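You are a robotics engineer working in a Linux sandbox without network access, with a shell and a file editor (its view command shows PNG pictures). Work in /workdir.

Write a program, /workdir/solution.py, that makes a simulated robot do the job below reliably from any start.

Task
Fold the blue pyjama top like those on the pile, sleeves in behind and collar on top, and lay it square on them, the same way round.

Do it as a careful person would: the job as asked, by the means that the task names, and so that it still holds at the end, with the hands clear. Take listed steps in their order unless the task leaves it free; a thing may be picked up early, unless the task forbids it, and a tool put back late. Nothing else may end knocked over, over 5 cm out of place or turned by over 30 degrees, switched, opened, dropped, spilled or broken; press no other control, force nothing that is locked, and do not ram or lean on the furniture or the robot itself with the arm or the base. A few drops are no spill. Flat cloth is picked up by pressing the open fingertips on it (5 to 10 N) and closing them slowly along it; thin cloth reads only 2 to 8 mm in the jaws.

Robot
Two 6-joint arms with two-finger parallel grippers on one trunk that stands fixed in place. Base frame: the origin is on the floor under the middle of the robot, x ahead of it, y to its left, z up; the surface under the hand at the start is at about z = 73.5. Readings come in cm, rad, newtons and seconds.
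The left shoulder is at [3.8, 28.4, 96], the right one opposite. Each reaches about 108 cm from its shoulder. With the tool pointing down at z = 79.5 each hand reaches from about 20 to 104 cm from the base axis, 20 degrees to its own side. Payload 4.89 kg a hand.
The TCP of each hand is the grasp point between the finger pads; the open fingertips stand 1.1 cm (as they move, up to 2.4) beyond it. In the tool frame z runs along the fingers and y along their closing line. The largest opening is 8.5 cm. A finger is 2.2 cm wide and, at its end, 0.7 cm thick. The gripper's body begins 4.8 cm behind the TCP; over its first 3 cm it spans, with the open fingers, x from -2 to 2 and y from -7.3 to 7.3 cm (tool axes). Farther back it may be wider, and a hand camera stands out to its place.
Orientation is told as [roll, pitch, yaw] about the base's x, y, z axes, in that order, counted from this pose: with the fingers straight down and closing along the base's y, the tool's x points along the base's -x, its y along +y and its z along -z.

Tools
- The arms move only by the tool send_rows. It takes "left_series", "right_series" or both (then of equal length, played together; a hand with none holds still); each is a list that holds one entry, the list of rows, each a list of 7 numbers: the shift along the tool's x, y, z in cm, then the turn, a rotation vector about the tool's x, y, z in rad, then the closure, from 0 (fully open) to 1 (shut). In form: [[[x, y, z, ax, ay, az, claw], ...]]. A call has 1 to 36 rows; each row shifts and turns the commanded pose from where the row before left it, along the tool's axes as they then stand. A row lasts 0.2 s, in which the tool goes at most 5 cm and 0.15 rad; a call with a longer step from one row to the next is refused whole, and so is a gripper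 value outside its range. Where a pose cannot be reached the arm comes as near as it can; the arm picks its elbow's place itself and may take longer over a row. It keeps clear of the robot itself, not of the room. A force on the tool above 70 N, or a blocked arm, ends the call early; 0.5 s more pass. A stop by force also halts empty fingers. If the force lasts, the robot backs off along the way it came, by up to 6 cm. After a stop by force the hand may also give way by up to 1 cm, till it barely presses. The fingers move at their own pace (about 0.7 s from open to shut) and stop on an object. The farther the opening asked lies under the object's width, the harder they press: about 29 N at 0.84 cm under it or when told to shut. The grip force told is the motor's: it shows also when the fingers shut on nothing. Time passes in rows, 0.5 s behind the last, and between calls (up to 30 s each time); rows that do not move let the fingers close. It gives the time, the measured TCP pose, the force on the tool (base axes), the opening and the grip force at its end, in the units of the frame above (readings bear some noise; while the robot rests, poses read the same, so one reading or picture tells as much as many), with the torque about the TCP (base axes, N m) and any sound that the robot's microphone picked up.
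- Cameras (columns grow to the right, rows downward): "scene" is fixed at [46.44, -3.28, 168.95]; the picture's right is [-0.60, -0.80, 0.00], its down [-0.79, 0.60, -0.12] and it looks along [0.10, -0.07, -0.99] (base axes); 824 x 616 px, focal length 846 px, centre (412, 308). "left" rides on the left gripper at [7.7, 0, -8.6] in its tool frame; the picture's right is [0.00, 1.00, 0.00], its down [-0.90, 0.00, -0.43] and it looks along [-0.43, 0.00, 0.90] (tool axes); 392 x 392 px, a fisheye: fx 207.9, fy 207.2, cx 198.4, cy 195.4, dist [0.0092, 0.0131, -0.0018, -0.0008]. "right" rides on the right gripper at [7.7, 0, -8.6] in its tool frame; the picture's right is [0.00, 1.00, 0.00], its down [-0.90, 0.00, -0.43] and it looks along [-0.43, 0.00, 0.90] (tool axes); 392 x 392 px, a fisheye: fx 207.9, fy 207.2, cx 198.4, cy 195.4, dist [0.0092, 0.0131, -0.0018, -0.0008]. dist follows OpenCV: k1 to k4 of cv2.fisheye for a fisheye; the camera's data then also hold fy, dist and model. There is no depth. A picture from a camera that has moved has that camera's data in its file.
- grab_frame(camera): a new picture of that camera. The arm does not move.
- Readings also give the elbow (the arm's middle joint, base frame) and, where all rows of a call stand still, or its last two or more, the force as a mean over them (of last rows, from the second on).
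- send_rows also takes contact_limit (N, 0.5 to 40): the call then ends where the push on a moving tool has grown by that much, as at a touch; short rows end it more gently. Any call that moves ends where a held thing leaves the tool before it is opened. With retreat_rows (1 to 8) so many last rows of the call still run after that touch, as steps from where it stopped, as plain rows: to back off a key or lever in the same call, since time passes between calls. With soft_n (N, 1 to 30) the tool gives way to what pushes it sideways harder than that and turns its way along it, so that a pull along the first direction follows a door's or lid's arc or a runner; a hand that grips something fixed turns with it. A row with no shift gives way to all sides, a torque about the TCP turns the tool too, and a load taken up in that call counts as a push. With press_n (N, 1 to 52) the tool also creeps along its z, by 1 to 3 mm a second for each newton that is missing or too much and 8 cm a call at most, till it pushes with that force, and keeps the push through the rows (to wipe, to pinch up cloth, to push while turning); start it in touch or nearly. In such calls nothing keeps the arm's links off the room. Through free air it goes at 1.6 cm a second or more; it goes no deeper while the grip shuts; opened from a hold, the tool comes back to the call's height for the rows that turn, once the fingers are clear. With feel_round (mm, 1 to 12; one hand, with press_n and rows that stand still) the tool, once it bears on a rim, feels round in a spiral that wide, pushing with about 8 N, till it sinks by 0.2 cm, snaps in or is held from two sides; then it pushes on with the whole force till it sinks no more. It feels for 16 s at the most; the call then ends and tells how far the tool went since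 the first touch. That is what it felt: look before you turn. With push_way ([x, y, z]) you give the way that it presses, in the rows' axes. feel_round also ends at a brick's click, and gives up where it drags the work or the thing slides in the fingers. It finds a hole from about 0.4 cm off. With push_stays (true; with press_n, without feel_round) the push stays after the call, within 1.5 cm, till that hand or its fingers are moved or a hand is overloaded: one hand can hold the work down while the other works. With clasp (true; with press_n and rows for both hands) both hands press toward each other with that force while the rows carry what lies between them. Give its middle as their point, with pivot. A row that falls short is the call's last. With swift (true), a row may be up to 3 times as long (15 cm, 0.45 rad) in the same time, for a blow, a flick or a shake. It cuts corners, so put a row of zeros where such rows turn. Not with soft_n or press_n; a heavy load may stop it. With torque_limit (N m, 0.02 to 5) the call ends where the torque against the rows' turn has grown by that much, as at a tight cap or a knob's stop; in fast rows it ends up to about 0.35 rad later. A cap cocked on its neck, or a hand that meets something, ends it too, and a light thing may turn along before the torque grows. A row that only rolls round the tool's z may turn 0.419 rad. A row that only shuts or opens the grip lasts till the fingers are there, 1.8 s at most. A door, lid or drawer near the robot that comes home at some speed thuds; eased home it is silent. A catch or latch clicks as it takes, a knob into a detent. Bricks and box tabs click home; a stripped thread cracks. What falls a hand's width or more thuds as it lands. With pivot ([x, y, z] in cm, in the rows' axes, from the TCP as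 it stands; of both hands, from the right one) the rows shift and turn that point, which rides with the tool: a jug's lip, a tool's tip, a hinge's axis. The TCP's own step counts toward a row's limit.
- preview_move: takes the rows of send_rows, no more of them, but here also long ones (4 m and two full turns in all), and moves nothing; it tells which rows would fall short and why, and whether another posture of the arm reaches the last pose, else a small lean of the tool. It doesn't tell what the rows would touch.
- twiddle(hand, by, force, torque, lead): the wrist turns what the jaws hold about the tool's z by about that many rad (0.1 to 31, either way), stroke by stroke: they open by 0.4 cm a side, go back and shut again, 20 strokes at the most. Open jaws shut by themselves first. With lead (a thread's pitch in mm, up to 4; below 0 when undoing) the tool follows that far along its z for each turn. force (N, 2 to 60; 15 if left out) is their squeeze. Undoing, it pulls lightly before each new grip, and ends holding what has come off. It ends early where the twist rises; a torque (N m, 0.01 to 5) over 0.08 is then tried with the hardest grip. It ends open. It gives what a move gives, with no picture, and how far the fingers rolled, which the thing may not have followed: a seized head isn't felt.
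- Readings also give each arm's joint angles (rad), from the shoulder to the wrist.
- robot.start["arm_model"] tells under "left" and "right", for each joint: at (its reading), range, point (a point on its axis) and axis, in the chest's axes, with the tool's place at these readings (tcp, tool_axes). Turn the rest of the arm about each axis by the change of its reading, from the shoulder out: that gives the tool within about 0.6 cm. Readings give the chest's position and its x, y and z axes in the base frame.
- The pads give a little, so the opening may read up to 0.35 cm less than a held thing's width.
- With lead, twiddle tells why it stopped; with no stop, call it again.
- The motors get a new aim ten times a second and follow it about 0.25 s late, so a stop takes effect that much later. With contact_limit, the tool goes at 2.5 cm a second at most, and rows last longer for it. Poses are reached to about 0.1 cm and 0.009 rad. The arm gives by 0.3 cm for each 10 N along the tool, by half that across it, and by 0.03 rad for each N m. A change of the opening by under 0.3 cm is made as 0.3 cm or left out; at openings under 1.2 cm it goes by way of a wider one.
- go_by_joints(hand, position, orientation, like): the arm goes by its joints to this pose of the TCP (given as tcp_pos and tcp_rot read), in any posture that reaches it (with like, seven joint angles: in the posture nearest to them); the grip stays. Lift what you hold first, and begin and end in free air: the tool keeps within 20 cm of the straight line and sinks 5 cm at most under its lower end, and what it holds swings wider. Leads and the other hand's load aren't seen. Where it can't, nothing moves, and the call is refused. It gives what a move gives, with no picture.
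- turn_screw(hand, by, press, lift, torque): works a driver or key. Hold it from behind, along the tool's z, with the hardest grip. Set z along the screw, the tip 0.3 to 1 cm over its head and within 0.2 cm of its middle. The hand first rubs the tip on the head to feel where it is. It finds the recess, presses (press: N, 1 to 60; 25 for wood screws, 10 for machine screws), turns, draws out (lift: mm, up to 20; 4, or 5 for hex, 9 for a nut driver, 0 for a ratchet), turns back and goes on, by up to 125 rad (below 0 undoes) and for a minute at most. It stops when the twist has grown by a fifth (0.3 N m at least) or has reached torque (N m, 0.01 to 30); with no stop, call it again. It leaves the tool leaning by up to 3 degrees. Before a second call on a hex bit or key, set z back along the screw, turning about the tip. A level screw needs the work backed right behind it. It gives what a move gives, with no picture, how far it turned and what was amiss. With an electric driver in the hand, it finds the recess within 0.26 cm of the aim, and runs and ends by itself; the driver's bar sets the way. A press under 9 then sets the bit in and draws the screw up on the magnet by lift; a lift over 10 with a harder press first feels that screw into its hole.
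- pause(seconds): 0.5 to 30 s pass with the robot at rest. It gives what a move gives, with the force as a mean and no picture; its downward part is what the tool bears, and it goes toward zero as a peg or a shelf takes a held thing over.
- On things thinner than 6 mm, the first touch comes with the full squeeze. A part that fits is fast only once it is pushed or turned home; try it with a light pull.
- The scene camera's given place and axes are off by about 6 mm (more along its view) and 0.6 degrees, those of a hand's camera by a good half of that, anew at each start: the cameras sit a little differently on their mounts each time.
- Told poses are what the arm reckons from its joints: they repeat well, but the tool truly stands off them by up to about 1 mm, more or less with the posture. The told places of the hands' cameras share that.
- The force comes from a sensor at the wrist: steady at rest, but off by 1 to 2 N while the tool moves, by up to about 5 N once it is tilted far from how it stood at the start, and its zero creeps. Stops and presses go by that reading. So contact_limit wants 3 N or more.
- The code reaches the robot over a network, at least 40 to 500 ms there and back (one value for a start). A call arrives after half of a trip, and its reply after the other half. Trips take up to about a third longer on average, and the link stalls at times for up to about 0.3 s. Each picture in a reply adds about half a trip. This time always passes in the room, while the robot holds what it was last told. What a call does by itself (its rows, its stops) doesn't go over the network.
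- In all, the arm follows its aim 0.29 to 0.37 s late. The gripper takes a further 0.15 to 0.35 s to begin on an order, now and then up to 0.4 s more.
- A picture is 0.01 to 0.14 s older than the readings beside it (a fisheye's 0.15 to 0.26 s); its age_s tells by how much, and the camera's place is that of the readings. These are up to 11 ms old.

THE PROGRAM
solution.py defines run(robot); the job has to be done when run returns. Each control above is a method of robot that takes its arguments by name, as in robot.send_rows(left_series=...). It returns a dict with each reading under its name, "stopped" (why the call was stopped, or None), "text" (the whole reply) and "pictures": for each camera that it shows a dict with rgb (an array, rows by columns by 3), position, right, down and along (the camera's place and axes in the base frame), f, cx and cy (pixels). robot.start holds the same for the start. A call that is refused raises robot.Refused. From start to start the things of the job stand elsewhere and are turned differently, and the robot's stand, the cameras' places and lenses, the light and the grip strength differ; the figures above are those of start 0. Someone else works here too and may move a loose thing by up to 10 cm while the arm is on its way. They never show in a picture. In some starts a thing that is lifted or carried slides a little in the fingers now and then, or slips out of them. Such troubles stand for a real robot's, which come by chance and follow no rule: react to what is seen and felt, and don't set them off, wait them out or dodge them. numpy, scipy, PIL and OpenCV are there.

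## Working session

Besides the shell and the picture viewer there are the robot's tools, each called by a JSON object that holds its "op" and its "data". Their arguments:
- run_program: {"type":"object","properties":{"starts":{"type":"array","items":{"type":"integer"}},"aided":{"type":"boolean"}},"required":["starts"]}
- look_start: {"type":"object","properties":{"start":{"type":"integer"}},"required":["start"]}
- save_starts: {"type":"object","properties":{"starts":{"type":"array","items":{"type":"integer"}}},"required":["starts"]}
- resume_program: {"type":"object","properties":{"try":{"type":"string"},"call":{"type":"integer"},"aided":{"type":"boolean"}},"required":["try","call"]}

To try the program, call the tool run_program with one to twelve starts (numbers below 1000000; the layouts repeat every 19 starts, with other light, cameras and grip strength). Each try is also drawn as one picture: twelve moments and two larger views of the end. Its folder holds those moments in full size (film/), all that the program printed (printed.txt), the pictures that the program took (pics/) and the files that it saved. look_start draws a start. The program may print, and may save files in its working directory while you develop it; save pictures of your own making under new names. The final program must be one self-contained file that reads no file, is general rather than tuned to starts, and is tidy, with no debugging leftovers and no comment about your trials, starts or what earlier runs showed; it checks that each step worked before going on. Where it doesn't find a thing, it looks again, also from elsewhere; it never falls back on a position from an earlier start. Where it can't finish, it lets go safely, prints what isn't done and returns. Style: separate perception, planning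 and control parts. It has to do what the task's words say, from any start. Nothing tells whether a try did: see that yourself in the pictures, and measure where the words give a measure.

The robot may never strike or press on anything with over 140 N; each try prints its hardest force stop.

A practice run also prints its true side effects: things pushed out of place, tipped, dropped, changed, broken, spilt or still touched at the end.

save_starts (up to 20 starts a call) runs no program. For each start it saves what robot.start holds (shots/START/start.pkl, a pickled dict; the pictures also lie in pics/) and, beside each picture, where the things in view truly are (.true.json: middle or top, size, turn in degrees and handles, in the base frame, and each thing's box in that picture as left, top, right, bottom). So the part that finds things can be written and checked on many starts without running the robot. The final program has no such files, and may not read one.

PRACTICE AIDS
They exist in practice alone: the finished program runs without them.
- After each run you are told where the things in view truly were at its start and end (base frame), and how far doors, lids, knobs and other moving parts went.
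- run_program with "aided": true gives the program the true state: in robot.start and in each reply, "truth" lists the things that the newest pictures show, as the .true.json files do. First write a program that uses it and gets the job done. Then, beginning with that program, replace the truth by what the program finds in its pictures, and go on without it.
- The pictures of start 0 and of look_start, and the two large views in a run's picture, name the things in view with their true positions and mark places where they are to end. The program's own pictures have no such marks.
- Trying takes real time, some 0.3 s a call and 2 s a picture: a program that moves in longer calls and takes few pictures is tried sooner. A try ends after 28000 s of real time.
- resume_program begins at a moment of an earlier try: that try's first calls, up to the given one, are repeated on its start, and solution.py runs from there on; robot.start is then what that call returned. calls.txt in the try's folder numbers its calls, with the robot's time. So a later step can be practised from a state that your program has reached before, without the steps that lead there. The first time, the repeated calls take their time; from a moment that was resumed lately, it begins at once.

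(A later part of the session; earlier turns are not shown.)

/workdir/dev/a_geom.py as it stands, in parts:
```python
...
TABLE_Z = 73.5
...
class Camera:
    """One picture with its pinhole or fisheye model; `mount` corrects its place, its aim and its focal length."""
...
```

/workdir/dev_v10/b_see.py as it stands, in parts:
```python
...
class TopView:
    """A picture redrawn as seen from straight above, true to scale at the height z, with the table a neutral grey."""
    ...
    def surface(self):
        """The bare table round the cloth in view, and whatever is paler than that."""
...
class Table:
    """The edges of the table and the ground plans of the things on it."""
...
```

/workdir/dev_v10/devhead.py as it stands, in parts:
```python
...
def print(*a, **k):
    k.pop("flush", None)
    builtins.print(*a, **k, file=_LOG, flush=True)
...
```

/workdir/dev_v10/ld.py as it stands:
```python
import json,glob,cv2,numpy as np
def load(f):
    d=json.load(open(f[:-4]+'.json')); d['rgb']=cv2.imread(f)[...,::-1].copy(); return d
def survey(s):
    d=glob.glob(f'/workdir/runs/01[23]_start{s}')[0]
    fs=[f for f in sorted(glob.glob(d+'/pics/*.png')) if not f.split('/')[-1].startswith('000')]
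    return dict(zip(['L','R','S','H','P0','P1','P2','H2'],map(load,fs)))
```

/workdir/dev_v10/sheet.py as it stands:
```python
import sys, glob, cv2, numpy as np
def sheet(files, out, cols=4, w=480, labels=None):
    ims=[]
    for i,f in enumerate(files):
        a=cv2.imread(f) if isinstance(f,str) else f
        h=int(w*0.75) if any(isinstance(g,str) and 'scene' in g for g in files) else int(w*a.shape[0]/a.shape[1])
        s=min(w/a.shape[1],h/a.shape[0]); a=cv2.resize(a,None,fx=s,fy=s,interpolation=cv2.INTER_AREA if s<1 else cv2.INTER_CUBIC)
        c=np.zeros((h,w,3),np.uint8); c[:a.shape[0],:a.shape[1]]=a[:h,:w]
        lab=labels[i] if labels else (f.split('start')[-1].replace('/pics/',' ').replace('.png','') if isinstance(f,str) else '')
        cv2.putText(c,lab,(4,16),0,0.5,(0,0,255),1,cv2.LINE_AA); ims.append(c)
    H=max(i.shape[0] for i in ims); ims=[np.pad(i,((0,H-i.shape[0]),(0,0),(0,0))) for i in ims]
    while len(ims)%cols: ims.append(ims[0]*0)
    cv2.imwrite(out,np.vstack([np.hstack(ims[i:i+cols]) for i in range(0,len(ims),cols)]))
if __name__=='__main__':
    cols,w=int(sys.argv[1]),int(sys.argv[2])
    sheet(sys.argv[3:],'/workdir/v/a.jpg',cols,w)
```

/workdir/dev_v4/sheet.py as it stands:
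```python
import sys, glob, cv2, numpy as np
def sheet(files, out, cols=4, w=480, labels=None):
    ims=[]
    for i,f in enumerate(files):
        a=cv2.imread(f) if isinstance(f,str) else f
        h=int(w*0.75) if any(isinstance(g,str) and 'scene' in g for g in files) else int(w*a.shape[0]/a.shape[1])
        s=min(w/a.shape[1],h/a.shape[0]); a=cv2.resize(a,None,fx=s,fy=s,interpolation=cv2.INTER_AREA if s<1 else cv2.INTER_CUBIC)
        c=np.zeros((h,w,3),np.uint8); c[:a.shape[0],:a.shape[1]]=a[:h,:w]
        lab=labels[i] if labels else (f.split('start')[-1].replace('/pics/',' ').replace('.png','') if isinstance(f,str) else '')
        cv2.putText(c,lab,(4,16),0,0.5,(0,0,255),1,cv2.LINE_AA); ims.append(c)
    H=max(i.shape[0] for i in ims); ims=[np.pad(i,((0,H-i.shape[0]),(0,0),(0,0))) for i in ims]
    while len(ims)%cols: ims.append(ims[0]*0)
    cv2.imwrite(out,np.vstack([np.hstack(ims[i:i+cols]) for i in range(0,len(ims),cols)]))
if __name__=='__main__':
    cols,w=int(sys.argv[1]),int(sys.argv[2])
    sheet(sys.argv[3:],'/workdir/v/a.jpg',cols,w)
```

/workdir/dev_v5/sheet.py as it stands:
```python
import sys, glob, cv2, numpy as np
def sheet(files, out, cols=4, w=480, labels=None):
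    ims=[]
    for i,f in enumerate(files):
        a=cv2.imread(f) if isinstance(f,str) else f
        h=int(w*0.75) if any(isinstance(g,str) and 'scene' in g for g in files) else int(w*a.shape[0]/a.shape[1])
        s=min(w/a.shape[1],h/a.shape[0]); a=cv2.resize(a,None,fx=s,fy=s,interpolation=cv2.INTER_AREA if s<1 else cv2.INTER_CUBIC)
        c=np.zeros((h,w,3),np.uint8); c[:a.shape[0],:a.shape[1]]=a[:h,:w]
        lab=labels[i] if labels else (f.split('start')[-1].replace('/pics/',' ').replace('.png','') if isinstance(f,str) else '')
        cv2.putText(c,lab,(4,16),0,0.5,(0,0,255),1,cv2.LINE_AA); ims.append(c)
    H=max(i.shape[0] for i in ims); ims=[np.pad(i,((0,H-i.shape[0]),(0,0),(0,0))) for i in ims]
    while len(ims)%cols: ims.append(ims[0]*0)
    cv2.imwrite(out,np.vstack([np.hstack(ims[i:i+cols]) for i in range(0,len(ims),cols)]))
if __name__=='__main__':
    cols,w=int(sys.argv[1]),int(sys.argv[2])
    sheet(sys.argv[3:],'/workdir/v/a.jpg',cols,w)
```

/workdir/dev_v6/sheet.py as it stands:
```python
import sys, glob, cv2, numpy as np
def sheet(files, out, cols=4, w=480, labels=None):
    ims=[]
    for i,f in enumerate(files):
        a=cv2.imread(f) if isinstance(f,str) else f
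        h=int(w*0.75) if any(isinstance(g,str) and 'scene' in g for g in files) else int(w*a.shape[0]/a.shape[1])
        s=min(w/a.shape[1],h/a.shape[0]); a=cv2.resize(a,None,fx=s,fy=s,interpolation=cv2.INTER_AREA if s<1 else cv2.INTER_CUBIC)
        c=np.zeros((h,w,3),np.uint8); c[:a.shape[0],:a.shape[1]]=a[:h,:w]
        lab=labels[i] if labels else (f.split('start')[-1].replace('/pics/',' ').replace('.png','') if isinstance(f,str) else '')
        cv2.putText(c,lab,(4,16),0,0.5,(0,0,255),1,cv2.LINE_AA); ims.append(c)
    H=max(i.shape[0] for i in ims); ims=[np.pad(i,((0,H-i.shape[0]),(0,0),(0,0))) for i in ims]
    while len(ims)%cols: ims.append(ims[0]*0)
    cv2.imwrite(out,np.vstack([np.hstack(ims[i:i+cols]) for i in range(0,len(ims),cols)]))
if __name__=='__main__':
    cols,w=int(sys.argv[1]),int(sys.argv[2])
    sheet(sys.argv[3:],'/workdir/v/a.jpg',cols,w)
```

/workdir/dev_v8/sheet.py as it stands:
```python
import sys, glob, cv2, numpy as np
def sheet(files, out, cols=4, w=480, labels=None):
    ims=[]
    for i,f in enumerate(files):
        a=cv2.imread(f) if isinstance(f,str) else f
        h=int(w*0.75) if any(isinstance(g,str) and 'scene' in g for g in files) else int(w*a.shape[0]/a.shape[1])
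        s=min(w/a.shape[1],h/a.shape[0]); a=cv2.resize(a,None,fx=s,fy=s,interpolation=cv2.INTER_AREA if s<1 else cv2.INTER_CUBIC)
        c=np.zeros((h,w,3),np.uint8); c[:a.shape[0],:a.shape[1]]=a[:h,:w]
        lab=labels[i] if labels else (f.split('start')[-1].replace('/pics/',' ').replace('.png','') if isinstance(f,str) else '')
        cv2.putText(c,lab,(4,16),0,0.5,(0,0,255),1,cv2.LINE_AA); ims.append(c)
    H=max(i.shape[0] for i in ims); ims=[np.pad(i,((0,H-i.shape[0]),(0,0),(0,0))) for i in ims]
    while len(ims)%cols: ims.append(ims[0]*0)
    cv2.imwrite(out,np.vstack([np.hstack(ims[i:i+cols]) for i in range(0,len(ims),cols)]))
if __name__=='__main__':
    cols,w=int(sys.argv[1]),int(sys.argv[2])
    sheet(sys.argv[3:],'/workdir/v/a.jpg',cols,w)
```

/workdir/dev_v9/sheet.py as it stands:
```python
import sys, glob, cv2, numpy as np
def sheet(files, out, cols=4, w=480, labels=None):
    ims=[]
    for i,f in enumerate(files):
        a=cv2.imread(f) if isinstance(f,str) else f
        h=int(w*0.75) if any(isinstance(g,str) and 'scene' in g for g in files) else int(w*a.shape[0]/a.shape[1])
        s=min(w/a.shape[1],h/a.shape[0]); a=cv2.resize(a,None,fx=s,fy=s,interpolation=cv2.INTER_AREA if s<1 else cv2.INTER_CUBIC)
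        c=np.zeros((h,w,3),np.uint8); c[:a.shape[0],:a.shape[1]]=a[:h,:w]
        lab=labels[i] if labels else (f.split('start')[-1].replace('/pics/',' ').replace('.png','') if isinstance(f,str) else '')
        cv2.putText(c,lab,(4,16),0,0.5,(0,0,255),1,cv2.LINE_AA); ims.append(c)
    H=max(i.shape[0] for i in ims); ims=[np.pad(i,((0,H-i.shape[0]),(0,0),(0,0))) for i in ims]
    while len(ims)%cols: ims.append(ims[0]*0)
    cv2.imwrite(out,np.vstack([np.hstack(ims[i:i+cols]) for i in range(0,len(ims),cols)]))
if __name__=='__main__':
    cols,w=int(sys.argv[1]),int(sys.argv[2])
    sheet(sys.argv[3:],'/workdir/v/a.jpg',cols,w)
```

View /workdir/v/a.jpg

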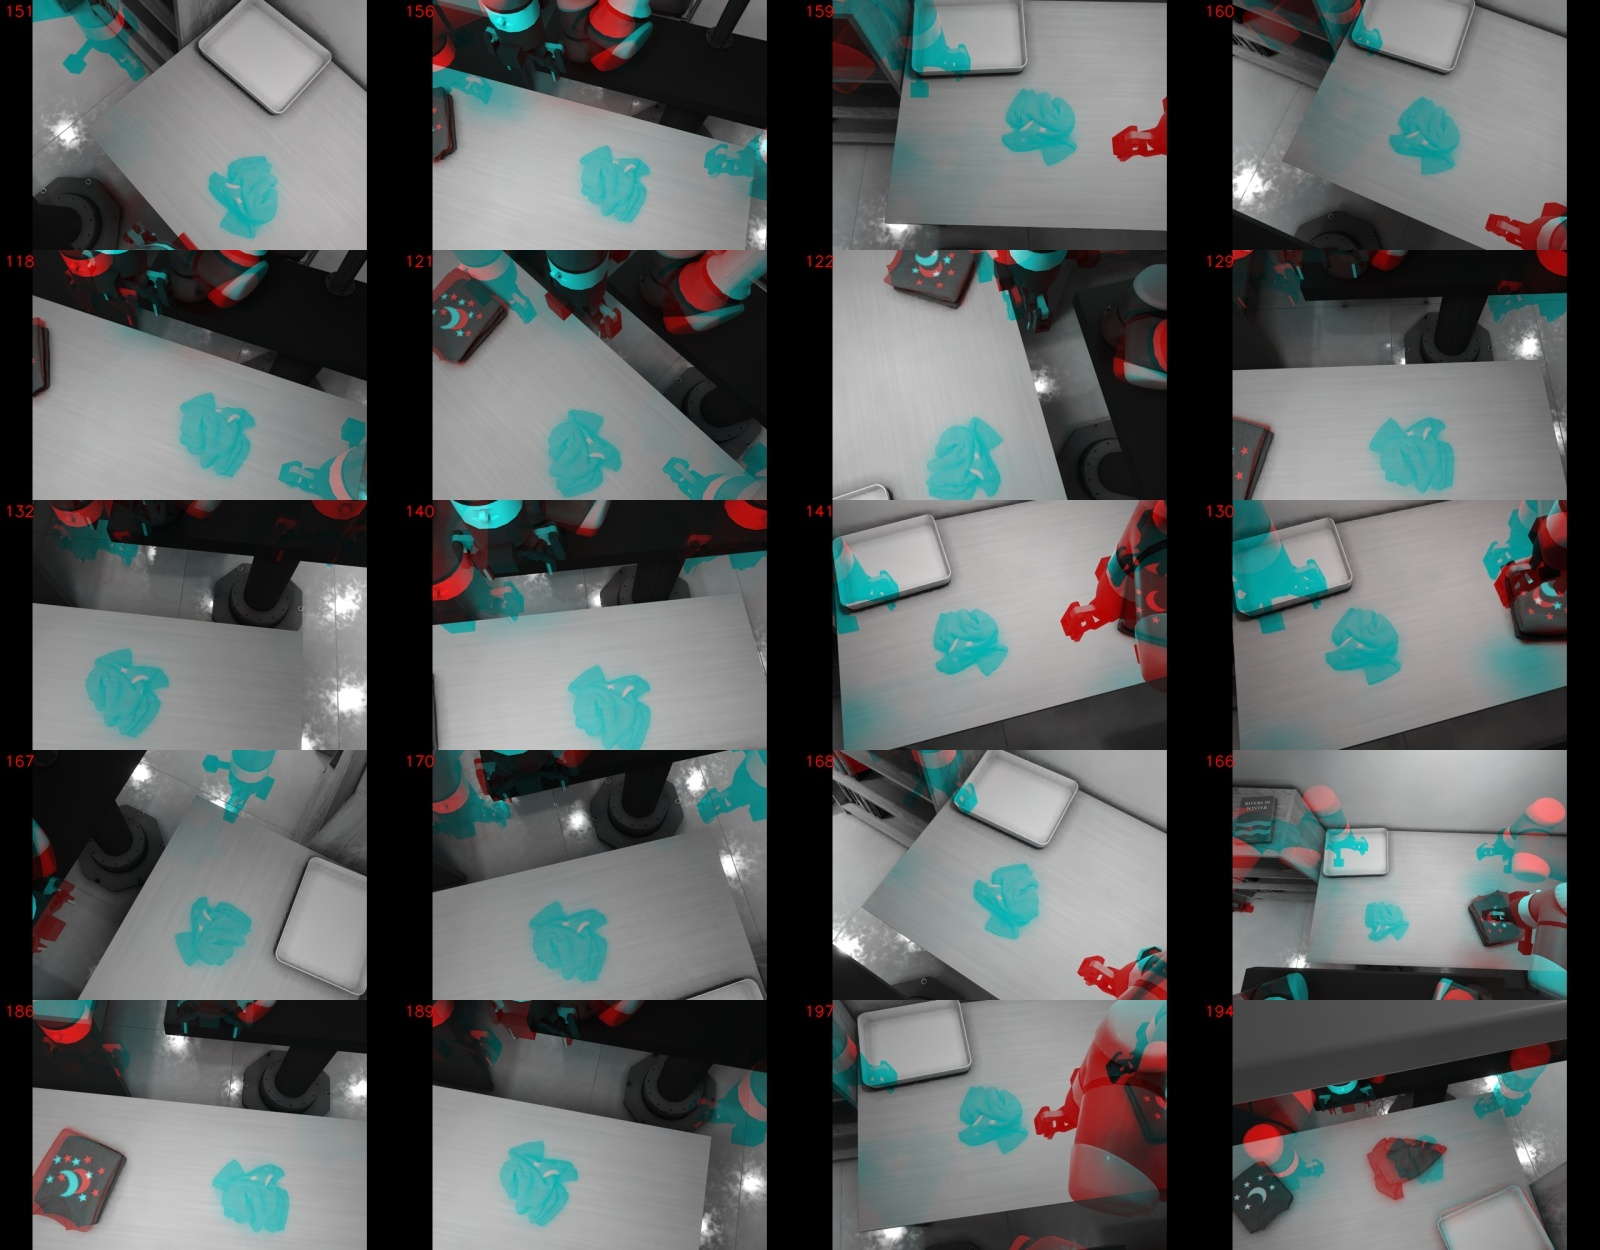

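View /workdir/v/b.jpg

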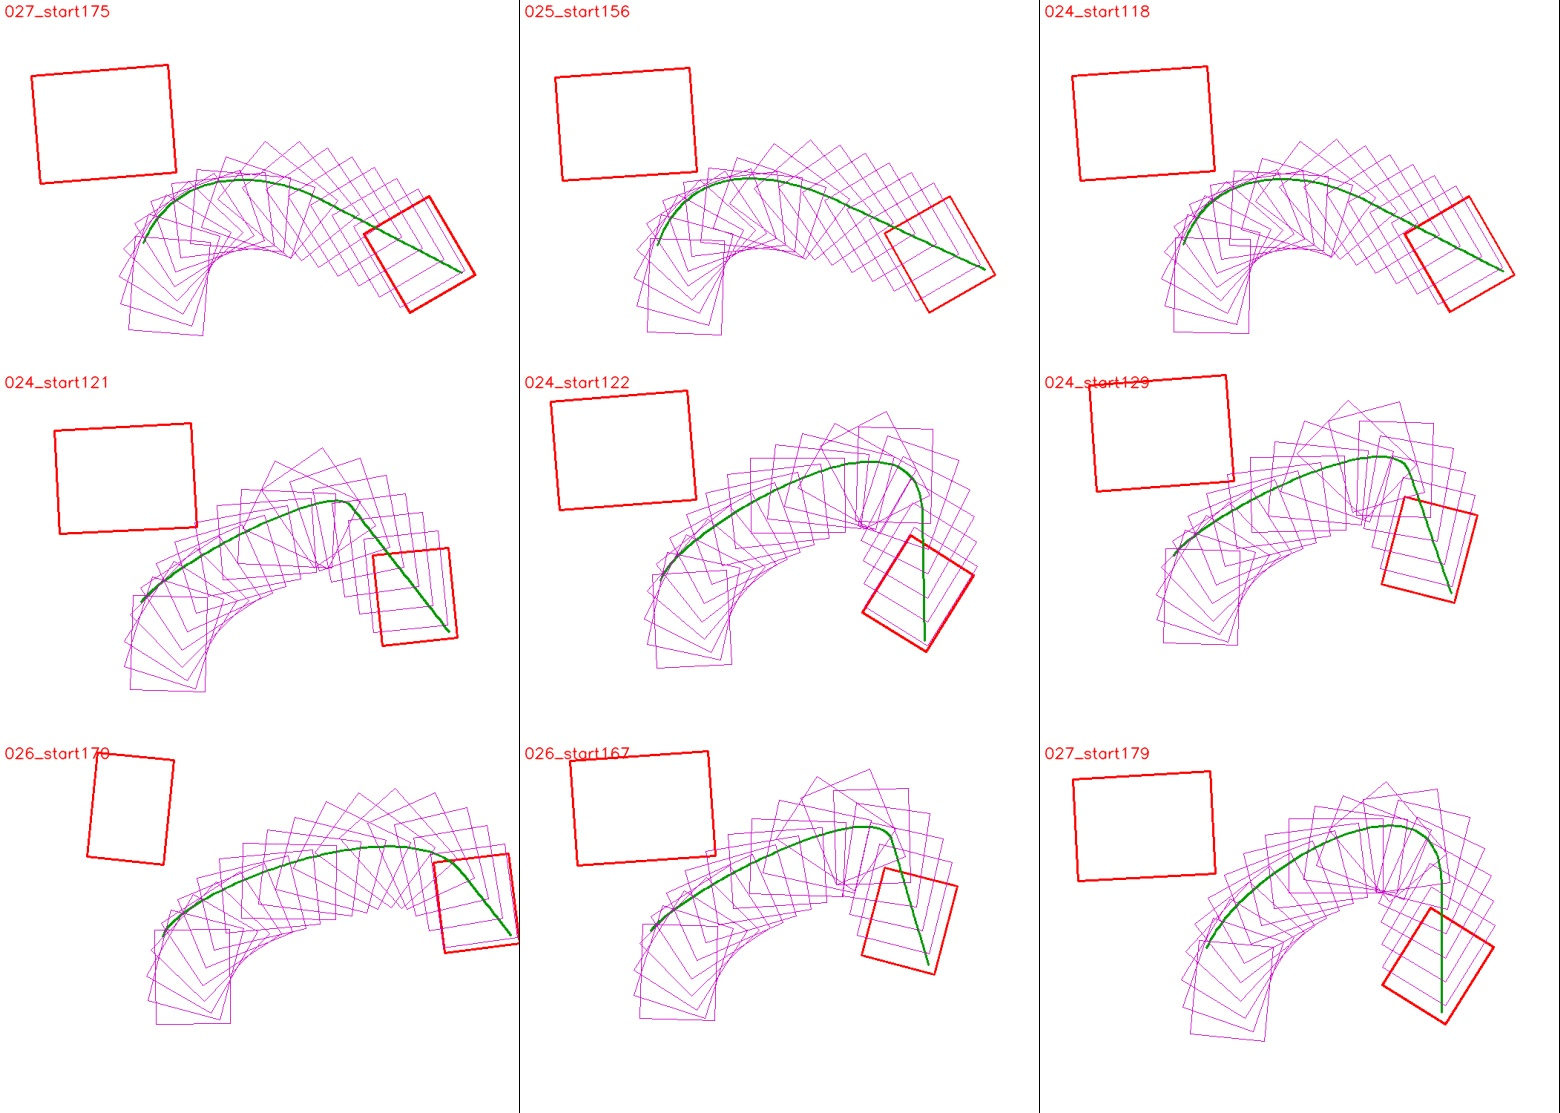

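```bash
cd /workdir/dev; sed -n 1,183p b_see.py; grep -h "^SITE" ../runs/027_start184/log.txt; for d in ../runs/02[2-8]_start*; do n=$(grep -m1 '^SITE' $d/log.txt | grep -o "(array" | wc -l); [ $n -ne 1 ] && echo $d $n; done
```

```text
# --------------------------------------------------------------------------- perception

CELL = 0.2
GRID_ORIGIN = np.array([6.0, -124.0])
GRID_SHAPE = (570, 880)
GRID = np.moveaxis(np.indices(GRID_SHAPE), 0, -1) * CELL + GRID_ORIGIN


def to_cells(xy):
    return (np.asarray(xy, float)[..., :2] - GRID_ORIGIN) / CELL


def to_xy(cells):
    return np.asarray(cells, float) * CELL + GRID_ORIGIN


def area(mask):
    return float(mask.sum()) * CELL ** 2


def grown(mask, by):
    size = 2 * int(round(abs(by) / CELL)) + 1
    operation = cv2.dilate if by > 0 else cv2.erode
    return operation(mask.astype(np.uint8), cv2.getStructuringElement(cv2.MORPH_ELLIPSE, (size, size))) > 0


def opened(mask, radius):
    return grown(grown(mask, -radius), radius)


def filled(polygon):
    mask = np.zeros(GRID_SHAPE, np.uint8)
    cv2.fillPoly(mask, [np.round(to_cells(polygon)[:, ::-1] * 16).astype(np.int32)], 1, shift=4)
    return mask > 0


def blobs(mask, least):
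    """The connected parts of at least `least` square cm, the largest first."""
    count, labels, stats, _ = cv2.connectedComponentsWithStats(mask.astype(np.uint8))
    order = 1 + np.argsort(-stats[1:count, cv2.CC_STAT_AREA])
    return [labels == i for i in order if stats[i, cv2.CC_STAT_AREA] * CELL ** 2 >= least]


def bounding_box(points):
    return cv2.boxPoints(cv2.minAreaRect(points.astype(np.float32))).astype(float)


def extents(points, stations, axis):
    """How far the points reach on the other axis, at each station along this one."""
    slices = [points[np.abs(points[:, axis] - station) < 0.3, 1 - axis] for station in stations]
    return np.array([(s.min(), s.max()) if len(s) else (0.0, 0.0) for s in slices])


class TopView:
    """A picture redrawn as seen from straight above, true to scale at the height z, with the table a neutral grey."""

    GREY = 160.0

    def __init__(self, camera, z, jaws_open=True):
        self.camera, self.z = camera, z
        uv = camera.project(np.dstack([GRID, np.full(GRID_SHAPE, z)])).astype(np.float32)
        u, v = uv[..., 0], uv[..., 1]
        height, width = camera.rgb.shape[:2]
        off_u, off_v = np.moveaxis((uv - camera.centre) / camera.focal, -1, 0)
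        clear_of_fingers = (off_v < 0.13) | (jaws_open & (np.abs(off_u) < 0.28) & (off_v < 0.55))
        self.seen = (u > 1) & (v > 1) & (u < width - 2) & (v < height - 2)
        self.seen &= (np.hypot(off_u, off_v) < 1.03) & clear_of_fingers
        self.image = cv2.remap(camera.rgb, u, v, cv2.INTER_CUBIC).astype(np.float32)
        self._find_cloth(0.12, 0.06)
        self.around = grown(self.cloth, 9) & ~grown(self.cloth, 3) & self.seen
        if self.around.any():
            self.image *= self.GREY / np.maximum(np.median(self.image[self.around], axis=0), 20)
            self._find_cloth(0.30, 0.19)

    def _find_cloth(self, over_red, over_green):
        r, g, b = np.moveaxis(cv2.GaussianBlur(self.image, (0, 0), 0.8), -1, 0)
        self.light = (r + g + b) / 3
        self.blue = self.seen & (b - r > over_red * (b + r) + 4) & (b - g > over_green * (b + g))
        cloth = opened(self.blue, 0.2)
        creases = grown(grown(cloth, 1.0), -1.0) & (self.light < 0.4 * self.GREY)
        self.cloth = ndimage.binary_fill_holes(cloth | creases)

    def shapes(self, within=True):
        return [Shape(mask, self) for mask in blobs(self.cloth & within, 90)]

    def surface(self):
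        """The bare table round the cloth in view, and whatever is paler than that."""
        logs = np.log(cv2.GaussianBlur(self.image, (0, 0), 2.5).clip(0) + 4)
        tint = logs - logs.mean(-1, keepdims=True)
        slope = np.sqrt(sum((d ** 2).sum(-1) for d in np.gradient(logs, CELL, axis=(0, 1))))
        usable = self.seen & self.around.any()
        even = opened(usable & (slope < 0.07) & (np.linalg.norm(tint, axis=-1) < 0.11), 1.0)
        bare = max(blobs(even, 100) or [even], key=lambda part: (part & self.around).sum())
        paleness = (tint[..., 2] - tint[..., 0]) * (usable & (self.light > 0.6 * self.GREY) & ~grown(self.cloth, 2))
        return bare, ndimage.binary_propagation(opened(paleness > 0.16, 1.0), mask=opened(paleness > 0.1, 0.6))


class Shape:
    """The outline of a piece of cloth, and the print that shows on it."""

    def __init__(self, mask, view):
        self.mask, self.area, self.z = mask, area(mask), view.z
        self.points = GRID[mask]
        self.centre = self.points.mean(0)
        contours = cv2.findContours(mask.astype(np.uint8), cv2.RETR_EXTERNAL, cv2.CHAIN_APPROX_NONE)[0]
        self.outline = to_xy(max(contours, key=len)[:, 0, ::-1])
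        self.whole = not (grown(mask, 0.6) & ~view.seen).any()
        printed = grown(mask, -0.6) & ~view.blue & (view.light > 1.15 * np.median(view.light[mask]))
        self.marks = [GRID[part] for part in blobs(printed, 0.6)]

    def mark_places(self):
        return np.array([mark.mean(0) for mark in self.marks])

    def print_area(self):
        return sum(len(mark) for mark in self.marks) * CELL ** 2

    def covers(self, xy):
        cells = np.moveaxis(to_cells(xy), -1, 0)
        return ndimage.map_coordinates(self.mask.astype(np.uint8), cells, order=0) > 0

    def farthest(self, way):
        return self.outline[np.argmax(self.outline @ way)]

    def edge(self, start, way):
        """The last point of the cloth on the line from `start` along `way`."""
        line = start + np.arange(0, 45, CELL / 2)[:, None] * way
        inside = np.flatnonzero(self.covers(line))
        if not len(inside):
            raise Spoilt("the cloth does not lie where its edge should be")
        return line[inside[-1]]

    def sleeve_tip(self, frame, side):
        """The outermost point on that side of the upper half, in the frame's own measures."""
        local = frame.of(self.outline)
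        upper = local[local[:, 0] > 0.55 * local[:, 0].max()]
        return upper[np.argmax(upper @ [0.3, side])]

    def corners(self):
        """The outward corners, each with the ways along its two sides."""
        line = ndimage.gaussian_filter1d(self.outline, 1.5, axis=0, mode="wrap")
        if cv2.contourArea(line.astype(np.float32), True) < 0:
            line = line[::-1]
        back, on = line - np.roll(line, 9, axis=0), np.roll(line, -9, axis=0) - line
        turn = wrap(np.arctan2(on[:, 1], on[:, 0]) - np.arctan2(back[:, 1], back[:, 0]))
        peaks = np.flatnonzero((turn > 0.6) & (turn == ndimage.maximum_filter1d(turn, 13, mode="wrap")))
        return [(line[i], unit(line[(i + 22) % len(line)] - line[i]), unit(line[i - 22] - line[i])) for i in peaks]


class Garment:
    """A top's axes and measures, flat or folded. The origin is the middle of its lower edge."""

    def __init__(self, shape, up, straight):
        """`straight` tells how far up from the lower edge its two sides run parallel."""
        self.shape, self.frame = shape, Frame(shape.centre, up)
        stations = np.arange(2.5, straight, 1.0)
        for _ in range(3):
            self.frame = Frame(self.frame.at(np.percentile(self.frame.of(shape.points)[:, 0], 1.0)), self.frame.up)
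            slope, offset = np.polyfit(stations, self.sides(stations).mean(1), 1)
            self.frame = Frame(self.frame.at(0.0, offset), self.frame.up + slope * self.frame.across)
        self.width = float(np.median(np.ptp(self.sides(stations), axis=1)))
        columns = extents(self.frame.of(shape.points), np.linspace(-0.33, 0.33, 9) * self.width, 1)
        self.frame = Frame(self.frame.at(np.median(columns[:, 0])), self.frame.up)
        self.length = float(self.frame.of(shape.points)[:, 0].max())

    def sides(self, stations):
        """Where its right and its left edge lie at each station."""
        return extents(self.frame.of(self.shape.points), stations, 0)

    def flatness(self):
        """How much of the flat pattern it shares, from 0 to 1."""
        pattern = filled(self.frame.at(PATTERN[:, 0] + self.length - TOP_LENGTH, PATTERN[:, 1]))
        return area(pattern & self.shape.mask) / area(pattern | self.shape.mask)

    def face_up(self):
        return len(self.shape.marks) >= (4 if self.length > 0.85 * TOP_LENGTH else 6)

    def sleeve_out(self, side):
        """Whether that sleeve does not lie under the body. The left one, by which it is drawn, may be a little gathered."""
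        return side * self.shape.sleeve_tip(self.frame, side)[1] > PATTERN[:, 1].max() - (4.0 if side > 0 else 2.0)


SITE [ 32. -20.] 0.09999999999999999 table [29.  98.4 32.2] [(array([69.13, -4.05]), array([98.54, 31.96])), (array([ 79.11, -38.84]), array([ 96.88, -14.08]))]
../runs/027_start184 2
```

```bash
cd /workdir/dev; P=../runs/027_start184/pics; F=$(ls $P/*.png | grep -v /000 | head -12); python3 sheet.py 4 390 $F
```

```text
(no output)
```

View /workdir/v/a.jpg

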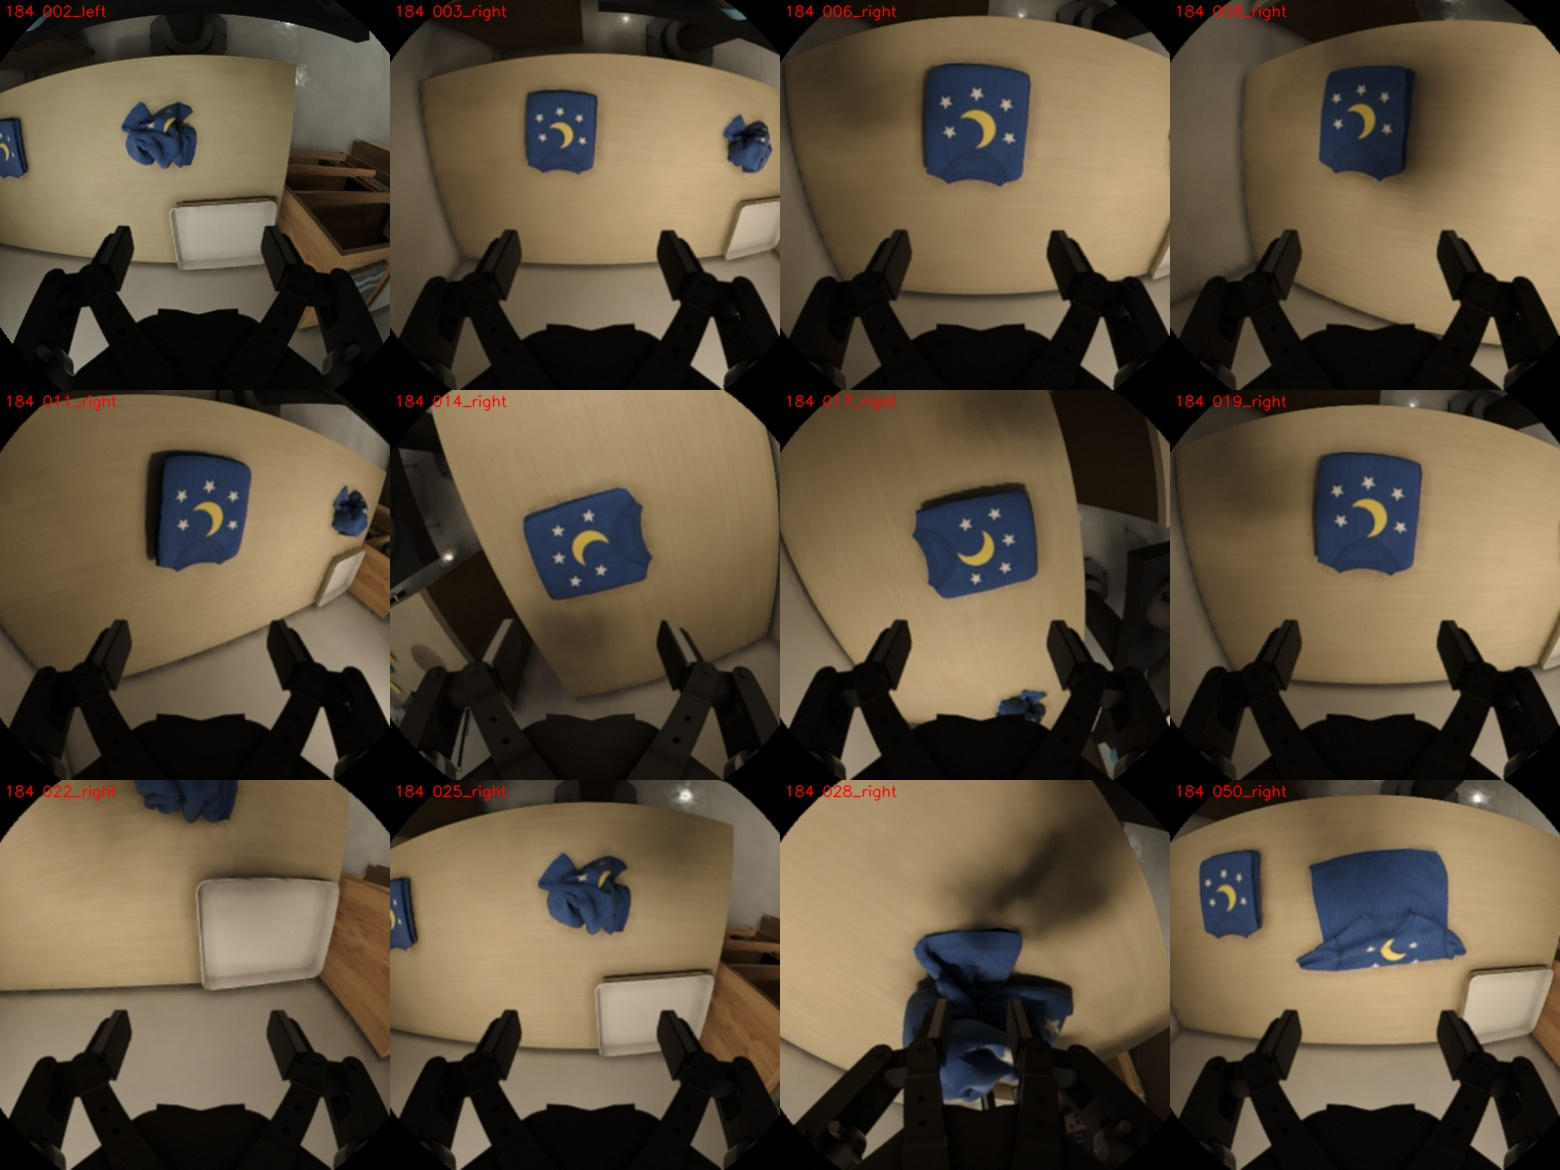

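```bash
cd /workdir/dev; cat > th.py <<'E'
import sys,pickle,glob,re
exec(open('a_geom.py').read()); exec(open('b_see.py').read())
from ld import load
from sheet import sheet
d='/workdir/runs/'+sys.argv[1]
fs=[f for f in sorted(glob.glob(d+'/pics/*.png')) if not f.split('/')[-1].startswith('000')]
cams=[Camera(load(f)) for f in fs[:2]+[fs[8]]]
T=Table(cams); print(T.things)
ims=[]
for c in cams:
    v=TopView(c,TABLE_Z+2.5); b,p=v.surface(); b0=TopView(c,TABLE_Z).surface()[0]
    im=np.clip(v.image[...,::-1],0,255).astype(np.uint8)*v.seen[...,None]
    logs = np.log(cv2.GaussianBlur(v.image, (0, 0), 2.5).clip(0) + 4); tint=logs-logs.mean(-1,keepdims=True)
    t=np.clip(128+(tint[...,2]-tint[...,0])*500,0,255).astype(np.uint8)*v.seen
    m=np.dstack([b0*255,p*255,v.around*255]).astype(np.uint8)
    ims+=[np.ascontiguousarray(x[::-1,::-1]) for x in (im,np.dstack([t]*3),m)]
sheet(ims,'/workdir/v/a.jpg',3,500,['']*9)
E
python3 th.py 027_start184
```

```text
[array([[71.475594  , -3.89987141],
       [69.15513772, 30.20516576],
       [96.32292356, 32.05362172],
       [98.64337984, -2.05141545]]), array([[ 79.0869938 , -38.6009555 ],
       [ 79.47857601, -14.0798945 ],
       [ 96.8976914 , -14.35806418],
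       [ 96.50610919, -38.87912518]])]
```

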